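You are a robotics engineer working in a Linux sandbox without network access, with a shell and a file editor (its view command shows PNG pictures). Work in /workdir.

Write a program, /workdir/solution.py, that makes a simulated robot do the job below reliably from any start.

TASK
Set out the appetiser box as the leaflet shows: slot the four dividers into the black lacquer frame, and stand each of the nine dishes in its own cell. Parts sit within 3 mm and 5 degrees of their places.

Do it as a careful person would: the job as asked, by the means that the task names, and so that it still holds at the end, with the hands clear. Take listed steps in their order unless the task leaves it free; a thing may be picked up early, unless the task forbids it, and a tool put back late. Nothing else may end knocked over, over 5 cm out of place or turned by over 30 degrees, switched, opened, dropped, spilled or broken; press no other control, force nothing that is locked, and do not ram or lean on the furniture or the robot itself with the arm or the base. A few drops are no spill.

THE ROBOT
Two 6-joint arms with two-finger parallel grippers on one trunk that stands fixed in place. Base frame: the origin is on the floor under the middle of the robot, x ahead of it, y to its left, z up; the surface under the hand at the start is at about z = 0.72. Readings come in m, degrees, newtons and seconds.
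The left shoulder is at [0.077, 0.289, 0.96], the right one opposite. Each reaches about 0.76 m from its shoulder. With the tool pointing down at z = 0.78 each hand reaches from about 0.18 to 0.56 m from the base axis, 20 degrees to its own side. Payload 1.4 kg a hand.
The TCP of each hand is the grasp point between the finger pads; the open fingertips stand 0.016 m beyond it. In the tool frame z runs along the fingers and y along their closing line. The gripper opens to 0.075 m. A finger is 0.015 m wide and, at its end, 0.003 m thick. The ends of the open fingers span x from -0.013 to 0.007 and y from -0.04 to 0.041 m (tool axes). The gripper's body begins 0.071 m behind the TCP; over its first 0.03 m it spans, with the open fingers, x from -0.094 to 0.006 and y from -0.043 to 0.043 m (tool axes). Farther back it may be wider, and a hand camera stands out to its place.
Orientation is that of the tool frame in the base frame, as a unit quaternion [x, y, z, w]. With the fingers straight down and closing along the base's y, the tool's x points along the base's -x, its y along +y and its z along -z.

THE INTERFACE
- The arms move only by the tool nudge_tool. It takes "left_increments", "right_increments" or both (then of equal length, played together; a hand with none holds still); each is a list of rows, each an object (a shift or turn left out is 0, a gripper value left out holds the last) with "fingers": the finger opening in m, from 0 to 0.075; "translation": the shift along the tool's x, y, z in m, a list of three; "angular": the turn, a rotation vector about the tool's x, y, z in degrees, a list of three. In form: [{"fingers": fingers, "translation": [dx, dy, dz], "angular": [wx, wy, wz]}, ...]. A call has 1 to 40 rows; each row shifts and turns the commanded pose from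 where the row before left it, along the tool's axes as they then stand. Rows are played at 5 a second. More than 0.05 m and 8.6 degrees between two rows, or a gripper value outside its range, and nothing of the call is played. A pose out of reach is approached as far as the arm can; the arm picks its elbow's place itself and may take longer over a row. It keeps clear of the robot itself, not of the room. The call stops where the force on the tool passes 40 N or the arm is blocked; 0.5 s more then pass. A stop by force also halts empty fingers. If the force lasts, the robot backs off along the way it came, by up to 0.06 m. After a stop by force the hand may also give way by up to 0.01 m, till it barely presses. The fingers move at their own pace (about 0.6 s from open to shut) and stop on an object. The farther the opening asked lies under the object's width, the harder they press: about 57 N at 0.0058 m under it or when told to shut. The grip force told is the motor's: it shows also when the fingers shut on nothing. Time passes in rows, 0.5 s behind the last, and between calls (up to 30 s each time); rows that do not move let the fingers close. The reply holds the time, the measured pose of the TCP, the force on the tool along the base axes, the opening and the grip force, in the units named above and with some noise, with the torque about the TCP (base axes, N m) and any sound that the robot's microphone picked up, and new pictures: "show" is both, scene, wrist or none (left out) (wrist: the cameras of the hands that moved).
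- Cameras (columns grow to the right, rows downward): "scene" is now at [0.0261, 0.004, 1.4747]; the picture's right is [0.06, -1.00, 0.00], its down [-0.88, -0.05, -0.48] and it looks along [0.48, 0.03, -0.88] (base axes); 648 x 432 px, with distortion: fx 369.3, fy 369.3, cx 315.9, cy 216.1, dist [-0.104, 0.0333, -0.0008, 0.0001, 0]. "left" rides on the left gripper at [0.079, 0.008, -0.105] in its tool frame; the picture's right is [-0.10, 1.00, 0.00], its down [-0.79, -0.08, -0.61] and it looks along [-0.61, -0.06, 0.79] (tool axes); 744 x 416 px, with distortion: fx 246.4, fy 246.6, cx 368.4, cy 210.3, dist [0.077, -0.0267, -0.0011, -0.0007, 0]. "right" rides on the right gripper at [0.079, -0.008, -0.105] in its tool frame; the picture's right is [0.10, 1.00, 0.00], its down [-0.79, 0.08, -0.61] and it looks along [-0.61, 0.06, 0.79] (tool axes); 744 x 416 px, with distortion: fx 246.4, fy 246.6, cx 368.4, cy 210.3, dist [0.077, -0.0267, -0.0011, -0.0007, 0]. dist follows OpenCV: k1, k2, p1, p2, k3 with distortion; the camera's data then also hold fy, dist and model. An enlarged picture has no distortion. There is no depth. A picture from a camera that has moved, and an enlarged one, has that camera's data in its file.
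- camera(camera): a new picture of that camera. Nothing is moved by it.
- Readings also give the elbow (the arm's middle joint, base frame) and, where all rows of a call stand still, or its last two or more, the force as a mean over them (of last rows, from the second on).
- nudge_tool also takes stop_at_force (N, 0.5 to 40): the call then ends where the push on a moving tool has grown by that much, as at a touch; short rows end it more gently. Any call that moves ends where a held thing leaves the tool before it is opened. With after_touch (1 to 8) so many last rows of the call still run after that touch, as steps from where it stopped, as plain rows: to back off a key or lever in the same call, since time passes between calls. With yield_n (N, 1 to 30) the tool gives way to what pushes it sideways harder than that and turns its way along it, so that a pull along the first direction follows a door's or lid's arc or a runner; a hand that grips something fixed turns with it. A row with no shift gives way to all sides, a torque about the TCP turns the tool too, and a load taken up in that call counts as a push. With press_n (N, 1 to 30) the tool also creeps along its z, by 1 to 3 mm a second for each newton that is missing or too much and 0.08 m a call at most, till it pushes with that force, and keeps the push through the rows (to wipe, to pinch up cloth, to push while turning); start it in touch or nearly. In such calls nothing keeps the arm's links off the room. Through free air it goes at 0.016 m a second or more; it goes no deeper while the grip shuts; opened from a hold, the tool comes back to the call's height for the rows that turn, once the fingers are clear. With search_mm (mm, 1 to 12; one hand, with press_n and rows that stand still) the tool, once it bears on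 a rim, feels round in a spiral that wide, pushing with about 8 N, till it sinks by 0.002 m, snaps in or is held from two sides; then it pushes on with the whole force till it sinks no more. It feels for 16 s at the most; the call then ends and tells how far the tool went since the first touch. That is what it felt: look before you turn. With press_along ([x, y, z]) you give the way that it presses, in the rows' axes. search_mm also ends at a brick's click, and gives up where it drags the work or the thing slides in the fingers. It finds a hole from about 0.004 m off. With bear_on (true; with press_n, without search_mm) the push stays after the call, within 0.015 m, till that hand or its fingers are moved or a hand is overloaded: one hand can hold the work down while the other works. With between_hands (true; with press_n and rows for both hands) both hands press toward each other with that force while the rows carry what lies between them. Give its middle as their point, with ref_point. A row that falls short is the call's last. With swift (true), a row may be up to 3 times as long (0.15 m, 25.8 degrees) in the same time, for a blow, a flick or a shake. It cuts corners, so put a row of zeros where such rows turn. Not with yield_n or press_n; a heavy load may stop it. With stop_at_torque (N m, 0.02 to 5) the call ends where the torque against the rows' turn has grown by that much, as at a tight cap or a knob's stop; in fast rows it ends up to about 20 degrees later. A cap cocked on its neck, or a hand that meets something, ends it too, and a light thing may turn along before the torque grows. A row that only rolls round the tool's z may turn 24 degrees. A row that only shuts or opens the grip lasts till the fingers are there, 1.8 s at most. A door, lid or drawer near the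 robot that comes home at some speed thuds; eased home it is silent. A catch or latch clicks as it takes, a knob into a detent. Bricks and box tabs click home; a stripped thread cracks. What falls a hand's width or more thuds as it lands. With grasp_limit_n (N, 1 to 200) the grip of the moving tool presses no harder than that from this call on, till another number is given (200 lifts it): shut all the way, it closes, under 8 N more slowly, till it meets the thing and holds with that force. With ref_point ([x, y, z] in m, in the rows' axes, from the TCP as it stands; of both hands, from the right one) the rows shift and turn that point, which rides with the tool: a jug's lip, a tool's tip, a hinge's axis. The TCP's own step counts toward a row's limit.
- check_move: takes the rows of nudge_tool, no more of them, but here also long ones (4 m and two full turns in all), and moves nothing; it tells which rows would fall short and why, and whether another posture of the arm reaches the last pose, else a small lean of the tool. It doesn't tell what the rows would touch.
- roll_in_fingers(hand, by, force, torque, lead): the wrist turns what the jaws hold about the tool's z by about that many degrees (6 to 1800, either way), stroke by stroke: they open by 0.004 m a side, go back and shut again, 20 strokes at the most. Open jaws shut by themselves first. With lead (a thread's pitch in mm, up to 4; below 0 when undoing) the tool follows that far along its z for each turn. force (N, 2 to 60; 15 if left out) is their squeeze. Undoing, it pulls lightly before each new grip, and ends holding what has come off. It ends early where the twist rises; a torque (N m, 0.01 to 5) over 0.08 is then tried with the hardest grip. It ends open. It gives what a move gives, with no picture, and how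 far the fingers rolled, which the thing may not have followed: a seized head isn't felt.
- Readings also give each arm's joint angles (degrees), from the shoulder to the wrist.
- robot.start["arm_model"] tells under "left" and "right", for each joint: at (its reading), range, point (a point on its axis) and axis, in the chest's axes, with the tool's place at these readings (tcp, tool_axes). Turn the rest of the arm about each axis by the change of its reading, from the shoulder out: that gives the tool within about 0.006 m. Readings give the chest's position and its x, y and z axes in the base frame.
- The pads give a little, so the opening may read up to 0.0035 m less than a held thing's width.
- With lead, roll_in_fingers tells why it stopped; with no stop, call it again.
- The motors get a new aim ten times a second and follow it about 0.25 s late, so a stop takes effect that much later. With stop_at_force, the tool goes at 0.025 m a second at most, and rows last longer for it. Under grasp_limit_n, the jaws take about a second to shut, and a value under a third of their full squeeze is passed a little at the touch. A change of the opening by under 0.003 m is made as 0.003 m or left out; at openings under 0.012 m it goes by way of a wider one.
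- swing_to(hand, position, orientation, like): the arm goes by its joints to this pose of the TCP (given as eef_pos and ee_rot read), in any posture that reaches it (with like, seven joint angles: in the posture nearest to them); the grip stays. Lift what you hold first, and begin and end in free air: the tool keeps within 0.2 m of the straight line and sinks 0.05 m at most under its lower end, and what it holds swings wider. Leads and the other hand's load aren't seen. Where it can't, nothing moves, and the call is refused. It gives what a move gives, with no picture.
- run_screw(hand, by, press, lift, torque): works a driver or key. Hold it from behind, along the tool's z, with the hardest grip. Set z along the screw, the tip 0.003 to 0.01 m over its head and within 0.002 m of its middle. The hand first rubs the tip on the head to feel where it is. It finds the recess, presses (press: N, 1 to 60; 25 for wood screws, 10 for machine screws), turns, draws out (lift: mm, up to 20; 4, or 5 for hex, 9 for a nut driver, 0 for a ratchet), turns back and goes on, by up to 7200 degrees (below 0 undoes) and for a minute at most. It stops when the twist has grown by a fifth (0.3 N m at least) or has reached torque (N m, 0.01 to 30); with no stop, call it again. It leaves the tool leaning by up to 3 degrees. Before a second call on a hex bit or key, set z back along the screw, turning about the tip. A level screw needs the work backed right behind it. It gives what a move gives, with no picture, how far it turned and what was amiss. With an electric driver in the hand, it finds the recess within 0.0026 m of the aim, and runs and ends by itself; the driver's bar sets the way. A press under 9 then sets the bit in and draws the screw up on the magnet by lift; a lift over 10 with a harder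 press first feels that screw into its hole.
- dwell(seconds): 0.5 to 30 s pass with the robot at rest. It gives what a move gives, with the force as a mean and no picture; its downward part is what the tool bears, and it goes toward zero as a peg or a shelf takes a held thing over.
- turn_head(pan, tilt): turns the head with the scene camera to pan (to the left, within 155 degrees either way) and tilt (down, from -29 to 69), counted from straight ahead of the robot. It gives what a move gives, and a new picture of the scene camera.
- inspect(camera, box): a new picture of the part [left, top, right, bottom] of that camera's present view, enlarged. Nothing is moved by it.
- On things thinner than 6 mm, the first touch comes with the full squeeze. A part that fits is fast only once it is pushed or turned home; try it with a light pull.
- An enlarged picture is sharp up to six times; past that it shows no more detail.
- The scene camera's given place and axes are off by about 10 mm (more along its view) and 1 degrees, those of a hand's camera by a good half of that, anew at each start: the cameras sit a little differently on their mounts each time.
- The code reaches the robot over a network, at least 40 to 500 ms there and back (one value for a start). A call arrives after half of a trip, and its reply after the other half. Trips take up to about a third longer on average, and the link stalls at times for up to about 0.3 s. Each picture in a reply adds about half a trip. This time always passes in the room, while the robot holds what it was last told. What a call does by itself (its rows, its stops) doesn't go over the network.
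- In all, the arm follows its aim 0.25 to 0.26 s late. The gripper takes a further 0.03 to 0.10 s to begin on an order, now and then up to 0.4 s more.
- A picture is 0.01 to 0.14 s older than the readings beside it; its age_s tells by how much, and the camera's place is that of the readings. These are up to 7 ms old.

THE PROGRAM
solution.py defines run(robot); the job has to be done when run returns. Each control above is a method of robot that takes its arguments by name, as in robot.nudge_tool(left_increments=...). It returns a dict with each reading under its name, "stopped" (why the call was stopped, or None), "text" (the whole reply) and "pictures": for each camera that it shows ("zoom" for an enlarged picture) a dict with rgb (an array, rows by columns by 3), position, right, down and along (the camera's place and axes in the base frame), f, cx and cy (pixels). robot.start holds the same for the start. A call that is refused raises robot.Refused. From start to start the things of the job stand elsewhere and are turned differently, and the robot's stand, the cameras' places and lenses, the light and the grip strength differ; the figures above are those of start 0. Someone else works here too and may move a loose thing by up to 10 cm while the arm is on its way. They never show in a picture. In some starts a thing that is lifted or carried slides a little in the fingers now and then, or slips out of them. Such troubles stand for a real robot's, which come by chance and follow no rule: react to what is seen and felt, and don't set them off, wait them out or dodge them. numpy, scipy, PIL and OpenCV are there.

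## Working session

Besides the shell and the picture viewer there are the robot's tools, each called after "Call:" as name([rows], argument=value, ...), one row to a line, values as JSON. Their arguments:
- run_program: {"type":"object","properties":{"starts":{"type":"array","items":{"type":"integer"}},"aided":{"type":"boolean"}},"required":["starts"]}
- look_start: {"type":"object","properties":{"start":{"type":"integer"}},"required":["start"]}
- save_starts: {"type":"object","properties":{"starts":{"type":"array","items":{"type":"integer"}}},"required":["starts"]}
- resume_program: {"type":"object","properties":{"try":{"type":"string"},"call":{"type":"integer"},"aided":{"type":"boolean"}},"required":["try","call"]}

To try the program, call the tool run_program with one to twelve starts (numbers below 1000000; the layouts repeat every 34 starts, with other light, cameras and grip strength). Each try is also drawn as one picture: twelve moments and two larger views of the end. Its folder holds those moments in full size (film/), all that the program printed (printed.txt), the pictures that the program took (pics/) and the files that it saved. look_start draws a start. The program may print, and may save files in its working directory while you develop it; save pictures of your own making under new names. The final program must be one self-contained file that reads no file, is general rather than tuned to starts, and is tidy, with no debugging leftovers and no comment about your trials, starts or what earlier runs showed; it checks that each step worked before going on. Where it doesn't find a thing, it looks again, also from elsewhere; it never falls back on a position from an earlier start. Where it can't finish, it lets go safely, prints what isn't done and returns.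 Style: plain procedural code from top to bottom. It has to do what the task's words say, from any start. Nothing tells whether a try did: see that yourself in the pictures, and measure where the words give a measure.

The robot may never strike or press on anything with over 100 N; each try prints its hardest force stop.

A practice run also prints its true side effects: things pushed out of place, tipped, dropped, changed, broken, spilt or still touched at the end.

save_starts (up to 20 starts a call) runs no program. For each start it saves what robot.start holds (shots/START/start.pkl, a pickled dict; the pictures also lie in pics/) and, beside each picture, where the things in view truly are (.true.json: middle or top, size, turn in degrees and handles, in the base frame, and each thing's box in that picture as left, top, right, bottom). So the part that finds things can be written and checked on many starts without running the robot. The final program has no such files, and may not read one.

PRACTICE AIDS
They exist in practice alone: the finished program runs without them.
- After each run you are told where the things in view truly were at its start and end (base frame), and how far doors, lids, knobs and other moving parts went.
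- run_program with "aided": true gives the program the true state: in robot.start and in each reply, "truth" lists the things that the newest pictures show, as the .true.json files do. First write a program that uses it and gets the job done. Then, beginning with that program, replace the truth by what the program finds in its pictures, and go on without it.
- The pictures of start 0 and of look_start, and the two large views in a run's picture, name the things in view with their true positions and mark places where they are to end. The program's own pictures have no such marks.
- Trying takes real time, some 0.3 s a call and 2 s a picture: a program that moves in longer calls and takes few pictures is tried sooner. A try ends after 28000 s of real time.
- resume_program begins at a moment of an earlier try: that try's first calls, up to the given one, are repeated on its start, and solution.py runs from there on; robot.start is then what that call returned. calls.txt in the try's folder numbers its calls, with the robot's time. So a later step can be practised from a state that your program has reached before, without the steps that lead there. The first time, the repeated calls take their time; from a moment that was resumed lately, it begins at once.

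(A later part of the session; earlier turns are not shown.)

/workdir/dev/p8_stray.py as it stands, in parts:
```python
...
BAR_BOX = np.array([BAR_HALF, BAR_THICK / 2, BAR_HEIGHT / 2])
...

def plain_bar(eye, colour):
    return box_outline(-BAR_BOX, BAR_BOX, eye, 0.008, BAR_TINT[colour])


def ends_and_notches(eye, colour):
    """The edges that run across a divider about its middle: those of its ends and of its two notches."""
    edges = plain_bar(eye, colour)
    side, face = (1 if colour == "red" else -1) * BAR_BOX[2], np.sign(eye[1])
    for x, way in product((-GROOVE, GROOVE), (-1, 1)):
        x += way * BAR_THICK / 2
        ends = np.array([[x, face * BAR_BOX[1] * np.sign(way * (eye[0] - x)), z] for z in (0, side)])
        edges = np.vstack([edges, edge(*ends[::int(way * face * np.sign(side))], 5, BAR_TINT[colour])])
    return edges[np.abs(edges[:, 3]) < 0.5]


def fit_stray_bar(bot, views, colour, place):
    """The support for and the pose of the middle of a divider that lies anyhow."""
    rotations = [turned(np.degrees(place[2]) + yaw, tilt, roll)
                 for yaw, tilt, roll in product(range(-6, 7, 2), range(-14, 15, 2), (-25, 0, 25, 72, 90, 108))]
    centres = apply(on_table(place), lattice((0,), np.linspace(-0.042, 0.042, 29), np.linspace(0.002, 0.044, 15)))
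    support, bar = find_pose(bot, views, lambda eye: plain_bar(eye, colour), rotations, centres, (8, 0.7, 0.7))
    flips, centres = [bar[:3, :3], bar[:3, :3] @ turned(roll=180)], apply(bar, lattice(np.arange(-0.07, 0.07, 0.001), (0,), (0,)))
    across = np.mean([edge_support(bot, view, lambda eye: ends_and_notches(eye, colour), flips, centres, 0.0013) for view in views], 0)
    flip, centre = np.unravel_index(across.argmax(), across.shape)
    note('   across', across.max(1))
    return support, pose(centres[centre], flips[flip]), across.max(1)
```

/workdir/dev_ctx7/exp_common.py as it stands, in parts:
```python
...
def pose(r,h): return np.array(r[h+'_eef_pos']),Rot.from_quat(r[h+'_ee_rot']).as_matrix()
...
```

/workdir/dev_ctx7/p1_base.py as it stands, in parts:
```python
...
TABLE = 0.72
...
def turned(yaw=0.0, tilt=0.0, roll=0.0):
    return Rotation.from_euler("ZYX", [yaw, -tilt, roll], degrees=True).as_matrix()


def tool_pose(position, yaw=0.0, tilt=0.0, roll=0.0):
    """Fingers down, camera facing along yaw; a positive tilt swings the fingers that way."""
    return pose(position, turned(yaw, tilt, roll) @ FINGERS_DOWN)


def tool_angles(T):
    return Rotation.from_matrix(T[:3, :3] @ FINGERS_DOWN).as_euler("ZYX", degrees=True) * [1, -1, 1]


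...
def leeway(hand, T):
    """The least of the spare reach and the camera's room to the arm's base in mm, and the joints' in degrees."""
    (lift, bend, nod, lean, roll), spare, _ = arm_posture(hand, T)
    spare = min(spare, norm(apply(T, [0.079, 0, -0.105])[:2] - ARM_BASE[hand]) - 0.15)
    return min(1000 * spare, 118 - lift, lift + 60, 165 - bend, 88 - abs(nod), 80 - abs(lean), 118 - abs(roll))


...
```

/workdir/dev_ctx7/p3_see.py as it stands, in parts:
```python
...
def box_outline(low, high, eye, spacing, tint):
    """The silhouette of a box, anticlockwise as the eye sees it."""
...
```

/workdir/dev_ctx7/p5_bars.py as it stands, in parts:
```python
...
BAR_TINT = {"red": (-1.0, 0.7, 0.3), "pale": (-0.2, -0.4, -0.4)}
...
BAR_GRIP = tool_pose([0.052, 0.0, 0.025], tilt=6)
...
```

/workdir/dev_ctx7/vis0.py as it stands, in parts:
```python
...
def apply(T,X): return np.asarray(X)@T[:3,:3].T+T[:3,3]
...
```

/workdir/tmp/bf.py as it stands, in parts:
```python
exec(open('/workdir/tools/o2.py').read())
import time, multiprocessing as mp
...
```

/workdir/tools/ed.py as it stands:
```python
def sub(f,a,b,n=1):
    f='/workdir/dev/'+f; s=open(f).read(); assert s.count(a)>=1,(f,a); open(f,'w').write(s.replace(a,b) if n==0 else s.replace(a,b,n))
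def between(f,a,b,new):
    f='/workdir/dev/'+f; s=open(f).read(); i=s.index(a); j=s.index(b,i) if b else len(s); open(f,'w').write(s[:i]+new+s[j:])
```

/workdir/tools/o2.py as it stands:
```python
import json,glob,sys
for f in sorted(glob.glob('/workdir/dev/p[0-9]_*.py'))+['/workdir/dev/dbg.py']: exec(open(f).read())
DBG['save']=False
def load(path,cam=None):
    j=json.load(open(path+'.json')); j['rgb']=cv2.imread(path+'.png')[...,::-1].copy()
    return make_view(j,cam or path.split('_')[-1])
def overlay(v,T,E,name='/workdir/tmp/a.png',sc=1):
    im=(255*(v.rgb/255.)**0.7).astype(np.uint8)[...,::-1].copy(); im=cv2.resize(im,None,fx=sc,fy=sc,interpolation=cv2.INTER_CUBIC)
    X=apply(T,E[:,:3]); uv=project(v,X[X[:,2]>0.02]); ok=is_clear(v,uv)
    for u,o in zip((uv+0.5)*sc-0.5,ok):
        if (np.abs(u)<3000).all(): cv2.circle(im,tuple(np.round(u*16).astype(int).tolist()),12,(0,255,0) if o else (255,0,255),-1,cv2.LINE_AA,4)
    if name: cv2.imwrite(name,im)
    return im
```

View /workdir/tmp/a.png

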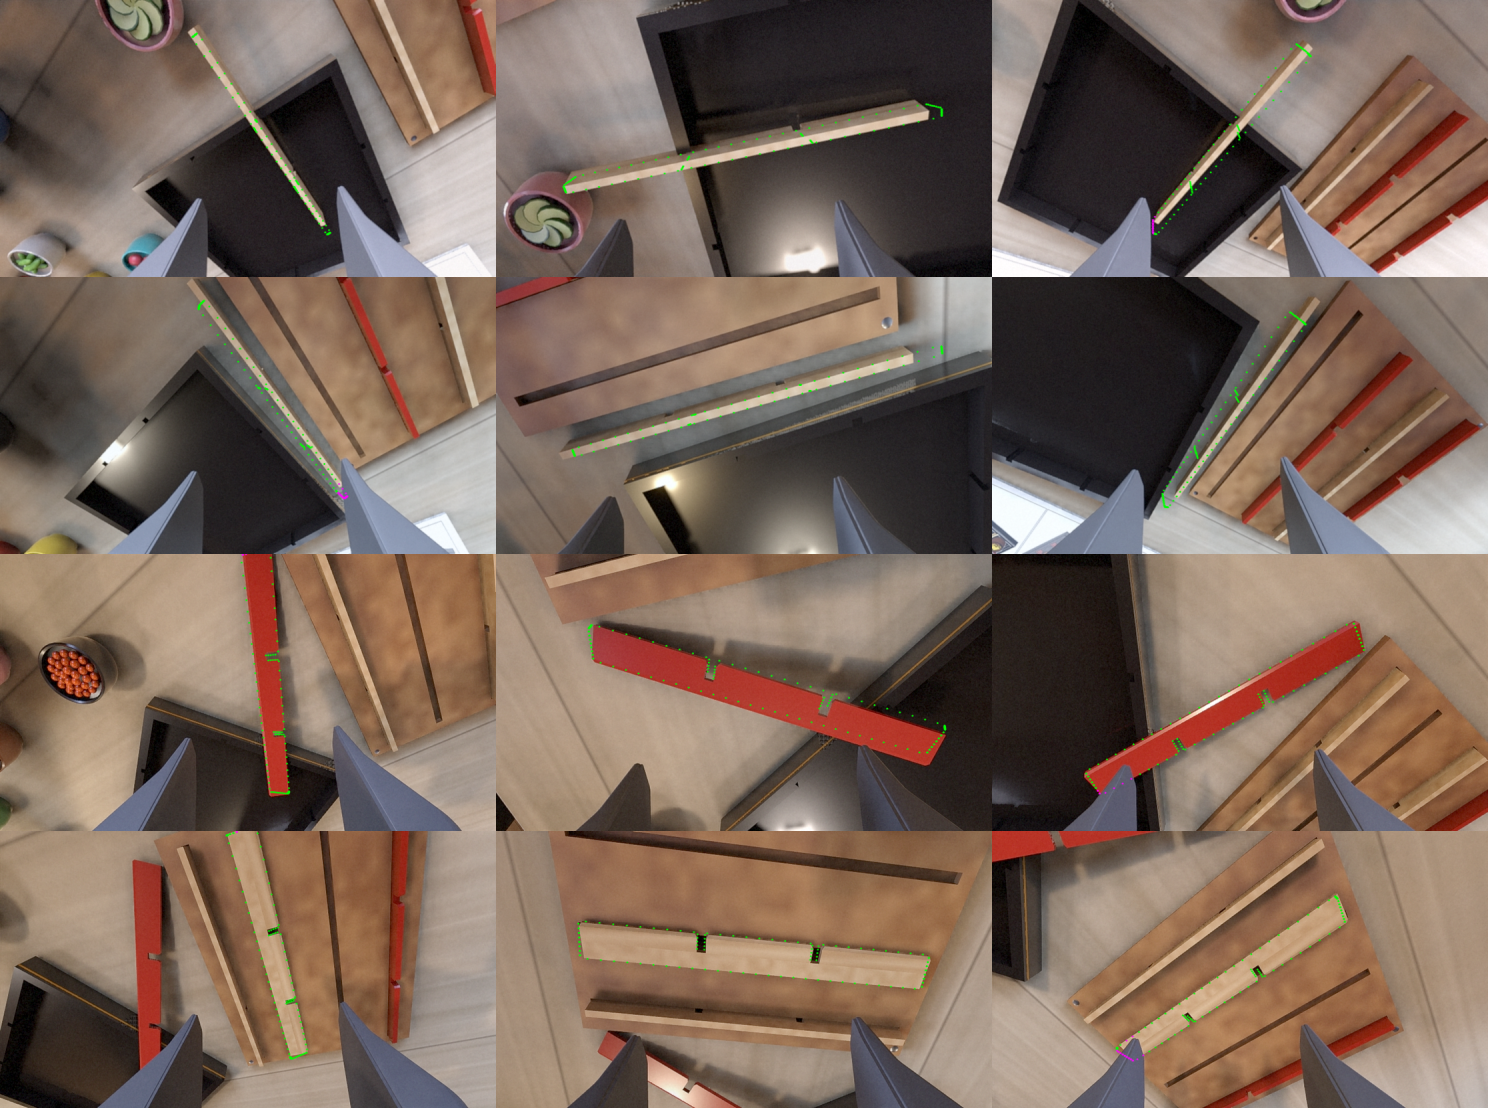

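```bash
cd /workdir && cat > tmp/ed1.py <<'EOF'
import sys; sys.path.insert(0,'/workdir/tools')
from ed import *
between('p8_stray.py','def plain_bar','def ends_and','''def plain_bar(eye, colour):
    """The silhouette of a divider about its middle, and that of the lit face that is turned to the eye."""
    face = np.sign(eye) * BAR_BOX * np.eye(3)[1 + np.abs(eye[1:]).argmax()]
    return np.vstack([box_outline(-BAR_BOX + lift.clip(0), BAR_BOX + lift.clip(None, 0), eye, 0.008, BAR_TINT[colour])
                      for lift in (0 * face, 1.8 * face)])


''')
sub('p8_stray.py','(-25, 0, 25, 72, 90, 108)','(-22, 0, 22, 90)')
sub('p8_stray.py','(8, 0.7, 0.7)','(3, 0.7, 0.7)')
EOF
python3 tmp/ed1.py;  OMP_NUM_THREADS=1 OPENBLAS_NUM_THREADS=1 python3 tmp/bf.py fit | sed 's/off [^|]*|/|/; s/ [0-9]*s$//; s/| 3//; s/strip //; s/across//'
```

```text
2060 red  tilt   8 1.00  sup 0.31 d [  2. -11.  -2.] yaw 1 tilt 11  [0.16 0.14]
2061 red  tilt  21 0.33  sup 0.41 d [ 9. -9. -1.] yaw -0 tilt 21  [0.23 0.2 ]
2062 pale tilt   0 0.30  sup 0.48 d [  8. -10.  -7.] yaw 0 tilt 159  [0.16 0.16]
2063 pale tilt   0 0.51  sup 0.35 d [ -7. -15.  -4.] yaw 0 tilt 165  [0.15 0.15]
2070 red  tilt  82 1.00  sup 0.48 d [ 7. -1.  1.] yaw 1 tilt 91  [0.17 0.12]
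2071 red  tilt 105 1.00  sup 0.52 d [ 6. -7. -2.] yaw 0 tilt 98  [0.19 0.14]
2072 pale tilt   0 0.21  sup 0.53 d [ 9. -5. -2.] yaw 0 tilt 159  [0.16 0.16]
2073 pale tilt 100 0.99  sup 0.53 d [ 5. -3.  1.] yaw 0 tilt 100  [0.14 0.17]
2120 red  tilt  21 0.30  sup 0.38 d [ 5. -0.  2.] yaw -0 tilt 21  [0.28 0.25]
2121 red  tilt  27 0.79  sup 0.43 d [ 5. -1.  3.] yaw 0 tilt 25  [0.26 0.22]
2122 pale tilt   0 0.16  sup 0.49 d [9. 3. 2.] yaw 0 tilt 157  [0.13 0.14]
2123 pale tilt   0 0.13  sup 0.41 d [ 7. -6.  6.] yaw -0 tilt 158  [0.12 0.13]
2130 red  tilt   0 0.08  sup 0.46 d [ 16. -13.  -2.] yaw 0 tilt 18  [0.16 0.14]
2131 red  tilt  94 1.00  sup 0.56 d [ 14. -17.  -0.] yaw -0 tilt 101  [0.18 0.24]
2132 pale tilt  21 0.66  sup 0.56 d [  9. -20.  -3.] yaw 1 tilt 20  [0.18 0.18]
2133 pale tilt  90 1.00  sup 0.56 d [ 15. -19.  -3.] yaw 1 tilt 88  [0.17 0.11]
2140 red  tilt  89 1.00  sup 0.64 d [-4.  2. -3.] yaw -0 tilt 90  [0.33 0.26]
2141 red  tilt   0 0.09  sup 0.41 d [-1.  0.  0.] yaw -0 tilt 5  [0.2  0.18]
2142 pale tilt   4 0.74  sup 0.40 d [-1.  1. -2.] yaw 0 tilt 3  [0.15 0.14]
2143 pale tilt   0 0.19  sup 0.43 d [-0. -3.  0.] yaw -0 tilt 178  [0.12 0.12]
2150 red  tilt  98 0.98  sup 0.46 d [  6. -11.  -2.] yaw 1 tilt 92  [0.15 0.22]
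2151 red  tilt  90 0.99  sup 0.55 d [  7. -11.  -5.] yaw 0 tilt 88  [0.15 0.16]
2152 pale tilt  90 1.00  sup 0.55 d [  4. -13.  -4.] yaw 1 tilt 89  [0.26 0.19]
2153 pale tilt  90 0.93  sup 0.52 d [  7. -15.  -2.] yaw 1 tilt 88  [0.15 0.26]
2160 red  tilt   0 0.09  sup 0.38 d [-8. -0.  0.] yaw -1 tilt 4  [0.18 0.18]
2161 red  tilt  95 1.00  sup 0.54 d [-10.   0.  -3.] yaw -2 tilt 92  [0.18 0.21]
2162 pale tilt   0 0.16  sup 0.48 d [-10.   2.  -3.] yaw -1 tilt 160  [0.14 0.14]
2163 pale tilt  90 0.99  sup 0.54 d [-6. -6. -2.] yaw -1 tilt 88  [0.19 0.12]
2170 red  tilt  83 1.00  sup 0.54 d [3. 1. 2.] yaw 0 tilt 101  [0.15 0.13]
2171 red  tilt   0 0.99  sup 0.46 d [-2.  4.  2.] yaw 0 tilt 1  [0.23 0.21]
2172 pale tilt   0 0.25  sup 0.44 d [32. -3. -2.] yaw 0 tilt 177  [0.12 0.12]
2173 pale tilt  90 1.00  sup 0.36 d [-29.  11.  -2.] yaw 0 tilt 159  [0.14 0.14]
```

```bash
cd /workdir && cat > tmp/ho.py <<'EOF'
exec(open('/workdir/tools/o2.py').read())
for r,turn in product((90,-90),(0,180)):
    grip_=BAR_MIDDLE@pose(rotation=turned(roll=r))@tool_pose([0.01,0,0],turn)@pose([0,0,-0.012])
    opts=[]
    for yaw,roll,x,y in product(range(-180,180,15),(-75,-60,-45,-30,-15,15,30,45,60,75),(0.3,0.36,0.42),(-0.08,0,0.08)):
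        toe=pose([x,y,TABLE+0.1],turned(yaw,0,roll))@inv(BAR_MIDDLE); g,t=toe@grip_,toe@BAR_GRIP
        if g[2,2]>-0.2: continue
        room=min(leeway('left',g),leeway('right',t),leeway('right',t@pose([0,0,-0.06])))
        apart=(apply(g,[-0.043,0,-0.167])-apply(t,[-0.043,0,-0.167]))[1]
        if room>0: opts.append((min(room,20)+100*apart,round(room),round(apart,2),yaw,roll,x,y,tool_angles(g).round(),tool_angles(t).round()))
    print(r,turn,len(opts),'top along tool y',(inv(grip_)[:3,2]).round(1))
    for o in sorted(opts,key=lambda o:-o[0])[:3]: print('   ',o[1:])
EOF
python3 tmp/ho.py
```

```text
90 0 19 top along tool y [-0.  1. -0.]
    (1, np.float64(0.2), 120, -30, 0.3, 0.08, array([120.,  -0.,  60.]), array([123.,   5., -30.]))
    (1, np.float64(0.15), 105, -45, 0.3, 0.08, array([105.,  -0.,  45.]), array([109.,   4., -45.]))
    (6, np.float64(0.09), 90, -75, 0.42, 0.08, array([90.,  0., 15.]), array([ 96.,   2., -75.]))
90 180 70 top along tool y [-0. -1. -0.]
    (19, np.float64(0.22), 150, -45, 0.3, 0.08, array([-30.,  -0., -45.]), array([154.,   4., -45.]))
    (19, np.float64(0.21), 150, -30, 0.3, 0.08, array([-30.,  -0., -60.]), array([153.,   5., -30.]))
    (21, np.float64(0.18), 135, -45, 0.3, 0.08, array([-45.,   0., -45.]), array([139.,   4., -45.]))
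-90 0 242 top along tool y [-0. -1. -0.]
    (22, np.float64(0.27), 15, 45, 0.3, 0.08, array([ 15.,  -0., -45.]), array([11.,  4., 45.]))
    (35, np.float64(0.27), 15, 45, 0.36, -0.08, array([ 15.,  -0., -45.]), array([11.,  4., 45.]))
    (37, np.float64(0.27), 15, 45, 0.36, 0.08, array([ 15.,  -0., -45.]), array([11.,  4., 45.]))
-90 180 118 top along tool y [ 0.  1. -0.]
    (24, np.float64(0.22), 30, 45, 0.36, -0.08, array([-150.,   -0.,   45.]), array([26.,  4., 45.]))
    (21, np.float64(0.22), 30, 60, 0.3, -0.08, array([-150.,   -0.,   30.]), array([25.,  3., 60.]))
    (20, np.float64(0.22), 30, 60, 0.3, 0, array([-150.,   -0.,   30.]), array([25.,  3., 60.]))
```

```bash
cd /workdir && ls dev tools && wc -l dev/*.py && cat tools/mk.sh
```

```text
dev:
dbg.py
e1.py
e10.py
e11.py
e12.py
e13.py
e14.py
e15.py
e16.py
e17.py
e18.py
e19.py
e2.py
e20.py
e3.py
e4.py
e5.py
e6.py
e7.py
e8.py
e9.py
exp_common.py
kin.py
p1_base.py
p2_move.py
p3_see.py
p4_things.py
p5_bars.py
p6_survey.py
p7_plan.py
p8_dishes.py
p8_fallen.py
p8_stray.py
p9_main.py
vis0.py

tools:
bars.sh
ed.py
lay.py
mk.sh
mont.py
o2.py
off.py
probe.py
refit.py
sum.py
summ.py
sv.py
    87 dev/dbg.py
    22 dev/e1.py
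    20 dev/e10.py
    27 dev/e11.py
    14 dev/e12.py
    10 dev/e13.py
    16 dev/e14.py
     9 dev/e15.py
    12 dev/e16.py
    18 dev/e17.py
    37 dev/e18.py
    28 dev/e19.py
    13 dev/e2.py
    32 dev/e20.py
    27 dev/e3.py
    17 dev/e4.py
    17 dev/e5.py
    16 dev/e6.py
    13 dev/e7.py
    22 dev/e8.py
    31 dev/e9.py
    39 dev/exp_common.py
    26 dev/kin.py
   206 dev/p1_base.py
    98 dev/p2_move.py
   154 dev/p3_see.py
   156 dev/p4_things.py
   196 dev/p5_bars.py
   132 dev/p6_survey.py
   140 dev/p7_plan.py
   271 dev/p8_dishes.py
   202 dev/p8_fallen.py
    47 dev/p8_stray.py
   264 dev/p9_main.py
    66 dev/vis0.py
  2485 total
#!/bin/bash
cd /workdir; cat dev/p[0-9]_*.py dev/dbg.py dev/$1.py > solution.py
```

```bash
cd /workdir && cat dev/p1_base.py dev/p2_move.py
```

```text
"""Sets out the appetiser box: four dividers into the frame, nine dishes into their cells.

Poses are 4x4 matrices in the base frame, lengths are metres, angles are degrees.
The arms' readings are several degrees off, so every picture of the frame also
refines a small error model of the arms and cameras, and all fine moves are
steered by what the hand's own camera sees.
"""
from contextlib import suppress
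from itertools import islice, product
from types import SimpleNamespace

import cv2
import numpy as np
from numpy.linalg import inv, norm
from scipy.optimize import linear_sum_assignment
from scipy.spatial.transform import Rotation

# ---------------------------------------------------------------- the parts

TABLE = 0.72
FRAME_HALF, FRAME_INNER, FRAME_TOP, FRAME_FLOOR = 0.117, 0.108, 0.030, 0.008
FRAME_FOOT, GOLD_LINE, GROOVE = 0.0017, (0.0233, 0.0259), 0.03667
BAR_HALF, BAR_THICK, BAR_HEIGHT = 0.1115, 0.005, 0.022
DISH_RADIUS, DISH_INNER, DISH_RIM, DISH_TOP = 0.026, 0.0231, 0.0384, 0.046

# ---------------------------------------------------------------- geometry

UP = np.array([0.0, 0.0, 1.0])
FINGERS_DOWN = np.diag([-1.0, 1.0, -1.0])
SIDE = {"left": 1, "right": -1}
OTHER = {"left": "right", "right": "left"}


def pose(position=(0, 0, 0), rotation=None):
    T = np.eye(4)
    T[:3, 3] = position
    if rotation is not None:
        T[:3, :3] = rotation
    return T


def turned(yaw=0.0, tilt=0.0, roll=0.0):
    return Rotation.from_euler("ZYX", [yaw, -tilt, roll], degrees=True).as_matrix()


def tool_pose(position, yaw=0.0, tilt=0.0, roll=0.0):
    """Fingers down, camera facing along yaw; a positive tilt swings the fingers that way."""
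    return pose(position, turned(yaw, tilt, roll) @ FINGERS_DOWN)


def tool_angles(T):
    return Rotation.from_matrix(T[:3, :3] @ FINGERS_DOWN).as_euler("ZYX", degrees=True) * [1, -1, 1]


def heading(vector):
    return float(np.degrees(np.arctan2(vector[1], vector[0])))


def wrapped(angle, period=360.0):
    return (angle + period / 2) % period - period / 2


def shifted(T, shift):
    return pose(shift) @ T


def twist(v):
    return pose(v[:3], cv2.Rodrigues(np.array(v[3:], float))[0])


def untwist(T):
    return np.r_[T[:3, 3], Rotation.from_matrix(T[:3, :3]).as_rotvec()]


def apply(T, points):
    return np.asarray(points) @ T[:3, :3].T + T[:3, 3]


def spread(shift, angle):
    """Covariance of a pose from its standard deviations along and about its own axes."""
    return np.diag(np.r_[np.broadcast_to(shift, 3), np.radians(np.broadcast_to(angle, 3))] ** 2)


# ---------------------------------------------------------------- the arms

UPPER_ARM, FOREARM, ELBOW_BEND = 0.264, 0.2523, 13.75
ARM_BASE = {hand: np.array([0.06, 0.3 * side]) for hand, side in SIDE.items()}


def arm_posture(hand, T):
    """Joint angles, spare reach, and a point and axis of each joint, for a tool pose."""
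    base = np.r_[ARM_BASE[hand], 0.96]
    wrist = apply(T, [-0.043, 0.0, -0.167])
    swing = heading(wrist - base)
    out, across = turned(swing)[:, 0], turned(swing)[:, 1]
    pitch = np.arctan2(T[:3, 2] @ out, T[2, 2]) % (2 * np.pi)
    shoulder = base + 0.02 * out
    knuckle = wrist - 0.0737 * (np.sin(pitch) * out + np.cos(pitch) * UP)
    span = norm(knuckle - shoulder)
    bend = np.arccos(np.clip((span**2 - UPPER_ARM**2 - FOREARM**2) / (2 * UPPER_ARM * FOREARM), -1, 1))
    lift = np.arctan2((knuckle - shoulder) @ out, knuckle[2] - shoulder[2])
    lift -= np.arctan2(FOREARM * np.sin(bend), UPPER_ARM + FOREARM * np.cos(bend))
    elbow = shoulder + UPPER_ARM * (np.sin(lift) * out + np.cos(lift) * UP)
    lean_axis = np.cos(pitch) * out - np.sin(pitch) * UP
    angles = np.degrees([lift, bend, pitch - lift - bend, np.arcsin(np.clip(T[:3, 2] @ across, -1, 1)),
                         np.arctan2(lean_axis @ T[:3, 1], lean_axis @ T[:3, 0])])
    angles += [0, ELBOW_BEND, -ELBOW_BEND, 0, 0]
    joints = [(base, UP), (shoulder, across), (elbow, across), (knuckle, across),
              (wrist, lean_axis), (wrist, T[:3, 2])]
    return angles, UPPER_ARM + FOREARM - span, joints


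def leeway(hand, T):
    """The least of the spare reach and the camera's room to the arm's base in mm, and the joints' in degrees."""
    (lift, bend, nod, lean, roll), spare, _ = arm_posture(hand, T)
    spare = min(spare, norm(apply(T, [0.079, 0, -0.105])[:2] - ARM_BASE[hand]) - 0.15)
    return min(1000 * spare, 118 - lift, lift + 60, 165 - bend, 88 - abs(nod), 80 - abs(lean), 118 - abs(roll))


# ---------------------------------------------------------------- the error model

OFFSETS = {"left": slice(0, 6), "right": slice(6, 12)}
PLAY = {"left": slice(12, 18), "right": slice(18, 24)}
MOUNT = {"left": slice(24, 30), "right": slice(30, 36), "scene": slice(36, 42)}
FRAME, TARGET, HELD = slice(42, 45), slice(45, 48), slice(48, 54)
PLAY_SIZE = np.radians([0.35, 0.3, 0.35, 0.5, 0.4, 0.4])


def first_belief():
    """The state and its covariance: joint offsets, joint play, camera mounts, then the x, y and turn
    of the frame and of the thing to be picked next, and the shift of a held thing in the fingers."""
    offsets = np.radians([1.0, 2.0, 2.0, 3.0, 3.0, 3.5])
    mount = np.r_[0.0035, 0.0035, 0.0075, np.radians([0.5] * 3)]
    head = np.r_[0.010, 0.010, 0.015, np.radians([1.0] * 3)]
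    sizes = np.r_[offsets, offsets, PLAY_SIZE, PLAY_SIZE, mount, mount, head, np.full(12, 0.01)]
    return np.zeros(len(sizes)), np.diag(sizes**2)


def true_tool(state, hand, reading):
    T = np.eye(4)
    for (point, axis), error in zip(arm_posture(hand, reading)[2], state[OFFSETS[hand]] + state[PLAY[hand]]):
        turn = cv2.Rodrigues(axis * error)[0]
        T = T @ pose(point - turn @ point, turn)
    return T @ reading


def reading_for(bot, hand, goal):
    """The pose to command so that the tool truly comes to the goal."""
    reading = goal
    for _ in range(4):
        reading = reading @ inv(true_tool(bot.state, hand, reading)) @ goal
    return reading


def true_camera(bot, state, view):
    T = view.pose
    if view.camera in SIDE:
        mount = bot.mount[view.camera]
        T = true_tool(state, view.camera, T @ inv(mount)) @ mount
    return T @ twist(state[MOUNT[view.camera]])


def camera_on_tool(bot, state, hand):
    return bot.mount[hand] @ twist(state[MOUNT[hand]])


def on_table(place, height=0.0):
    x, y, turn = place
    return pose([x, y, TABLE + height], turned(np.degrees(turn)))


def in_hand(bot, state):
    return twist(state[HELD]) @ bot.grasp


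def slopes(predict, state):
    """A predicted pose, and how it changes with each entry of the state."""
    T = predict(state)
    back = inv(T)
    return T, np.array([untwist(back @ predict(state + 1e-6 * e)) / 1e-6 for e in np.eye(len(state))]).T


def loosen(bot, part, sizes, keep=0.0):
    """Forgets what is known of a part of the state, but for the share that is kept."""
    bot.cov[part, :] *= keep
    bot.cov[:, part] *= keep
    bot.cov[part, part] += (1 - keep**2) * np.diag(np.square(sizes))


def assume(bot, part, values, sizes):
    bot.state[part] = values
    loosen(bot, part, sizes)


def learn(bot, predict, fit):
    """Iterated Kalman update of the state from a pose fitted in a picture."""
    noise = inv(fit.weight + inv(spread(1.0, 90))) + spread(0.00015, 0.04)
    state = bot.state
    for _ in range(3):
        T, H = slopes(predict, state)
        gain = bot.cov @ H.T @ inv(H @ bot.cov @ H.T + noise)
        state = bot.state + gain @ (untwist(inv(T) @ fit.pose) + H @ (state - bot.state))
    keep = np.eye(len(state)) - gain @ H
    bot.state, bot.cov = state, keep @ bot.cov @ keep.T + gain @ noise @ gain.T


# ---------------------------------------------------------------- moving

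class Trouble(Exception):
    """A step did not work out."""


def read_pose(reply, hand):
    return pose(reply[hand + "_eef_pos"], Rotation.from_quat(reply[hand + "_ee_rot"]).as_matrix())


def tool_now(bot, hand):
    return true_tool(bot.state, hand, read_pose(bot.reply, hand))


def opening(bot, hand):
    return bot.reply[hand + "_width"]


def line_between(start, end, step, turn):
    """Poses along a straight line, with yaw, tilt and roll changing evenly."""
    a, b = tool_angles(start), tool_angles(end)
    count = int(max(1, np.ceil(norm(end[:3, 3] - start[:3, 3]) / step), np.ceil(np.abs(b - a).sum() / turn)))
    return [tool_pose(start[:3, 3] + (end[:3, 3] - start[:3, 3]) * i / count, *(a + (b - a) * i / count))
            for i in range(1, count + 1)]


def commands_for(bot, hand, goals, step, turn=7.0):
    commands = [bot.command[hand]]
    for goal in goals:
        commands += line_between(commands[-1], reading_for(bot, hand, goal), step, turn)
    return commands[1:]


def as_rows(last, commands):
    """The rows that lead through commanded poses, rounded as the robot takes them, and where they end."""
    rows = []
    for command in commands:
        step = untwist(inv(last) @ command)
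        shift, turn = step[:3].round(4), np.degrees(step[3:]).round(1)
        rows.append({"translation": shift.tolist(), "angular": turn.tolist()})
        last = last @ twist(np.r_[shift, np.radians(turn)])
    return rows, last


def can_reach(bot, hand, *goals):
    """Asks the robot whether the tool gets through these true poses."""
    rows, _ = as_rows(bot.command[hand], commands_for(bot, hand, goals, 0.2, 45))
    return "every row is in reach" in bot.robot.check_move(**{hand + "_increments": rows[:40]})["text"]


def can_get_to(bot, hand, goal):
    """Whether the tool can come down onto a pose from above."""
    return can_reach(bot, hand, shifted(goal, 0.07 * UP), goal)


def play(bot, hand, commands, fingers=None, **options):
    for first in range(0, len(commands), 40):
        rows, last = as_rows(bot.command[hand], commands[first:first + 40])
        if fingers is not None:
            rows[0]["fingers"] = float(fingers)
        bot.reply = bot.robot.nudge_tool(**{hand + "_increments": rows}, **options)
        reading = read_pose(bot.reply, hand)
        note('        lag', mm((reading - last)[:3, 3]))
        if bot.reply["stopped"] or "out of reach" in bot.reply["text"] or norm((reading - last)[:3, 3]) > 0.025:
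            bot.command, bot.adrift = {side: read_pose(bot.reply, side) for side in SIDE}, set(SIDE)
            raise Trouble(bot.reply["stopped"] or f"the {hand} hand fell short of its goal")
        bot.command[hand] = last


def move(bot, hand, *goals, step=0.03, fingers=None, **options):
    """Takes the tool along straight lines through true poses."""
    play(bot, hand, commands_for(bot, hand, goals, step), fingers, **options)


def swing_home(bot, hand):
    """Rows are relative, and a stop leaves the commanded pose unknown; a swing on the spot fixes it again."""
    T = bot.command[hand]
    bot.reply = bot.robot.swing_to(hand=hand, position=T[:3, 3].tolist(), like=bot.reply[hand + "_joint angles"],
                                   orientation=Rotation.from_matrix(T[:3, :3]).as_quat().tolist())
    bot.adrift.discard(hand)


def grip(bot, hand, width, **options):
    play(bot, hand, [bot.command[hand]], width, **options)
    return opening(bot, hand)


def rise(bot, hand, height=0.04):
    move(bot, hand, shifted(tool_now(bot, hand), height * UP), step=0.01)


def carry(bot, hand, *goals, **options):
    """Takes the held thing through true poses."""
    move(bot, hand, *[goal @ inv(in_hand(bot, bot.state)) for goal in goals], **options)


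def held_now(bot, hand):
    return tool_now(bot, hand) @ in_hand(bot, bot.state)
```

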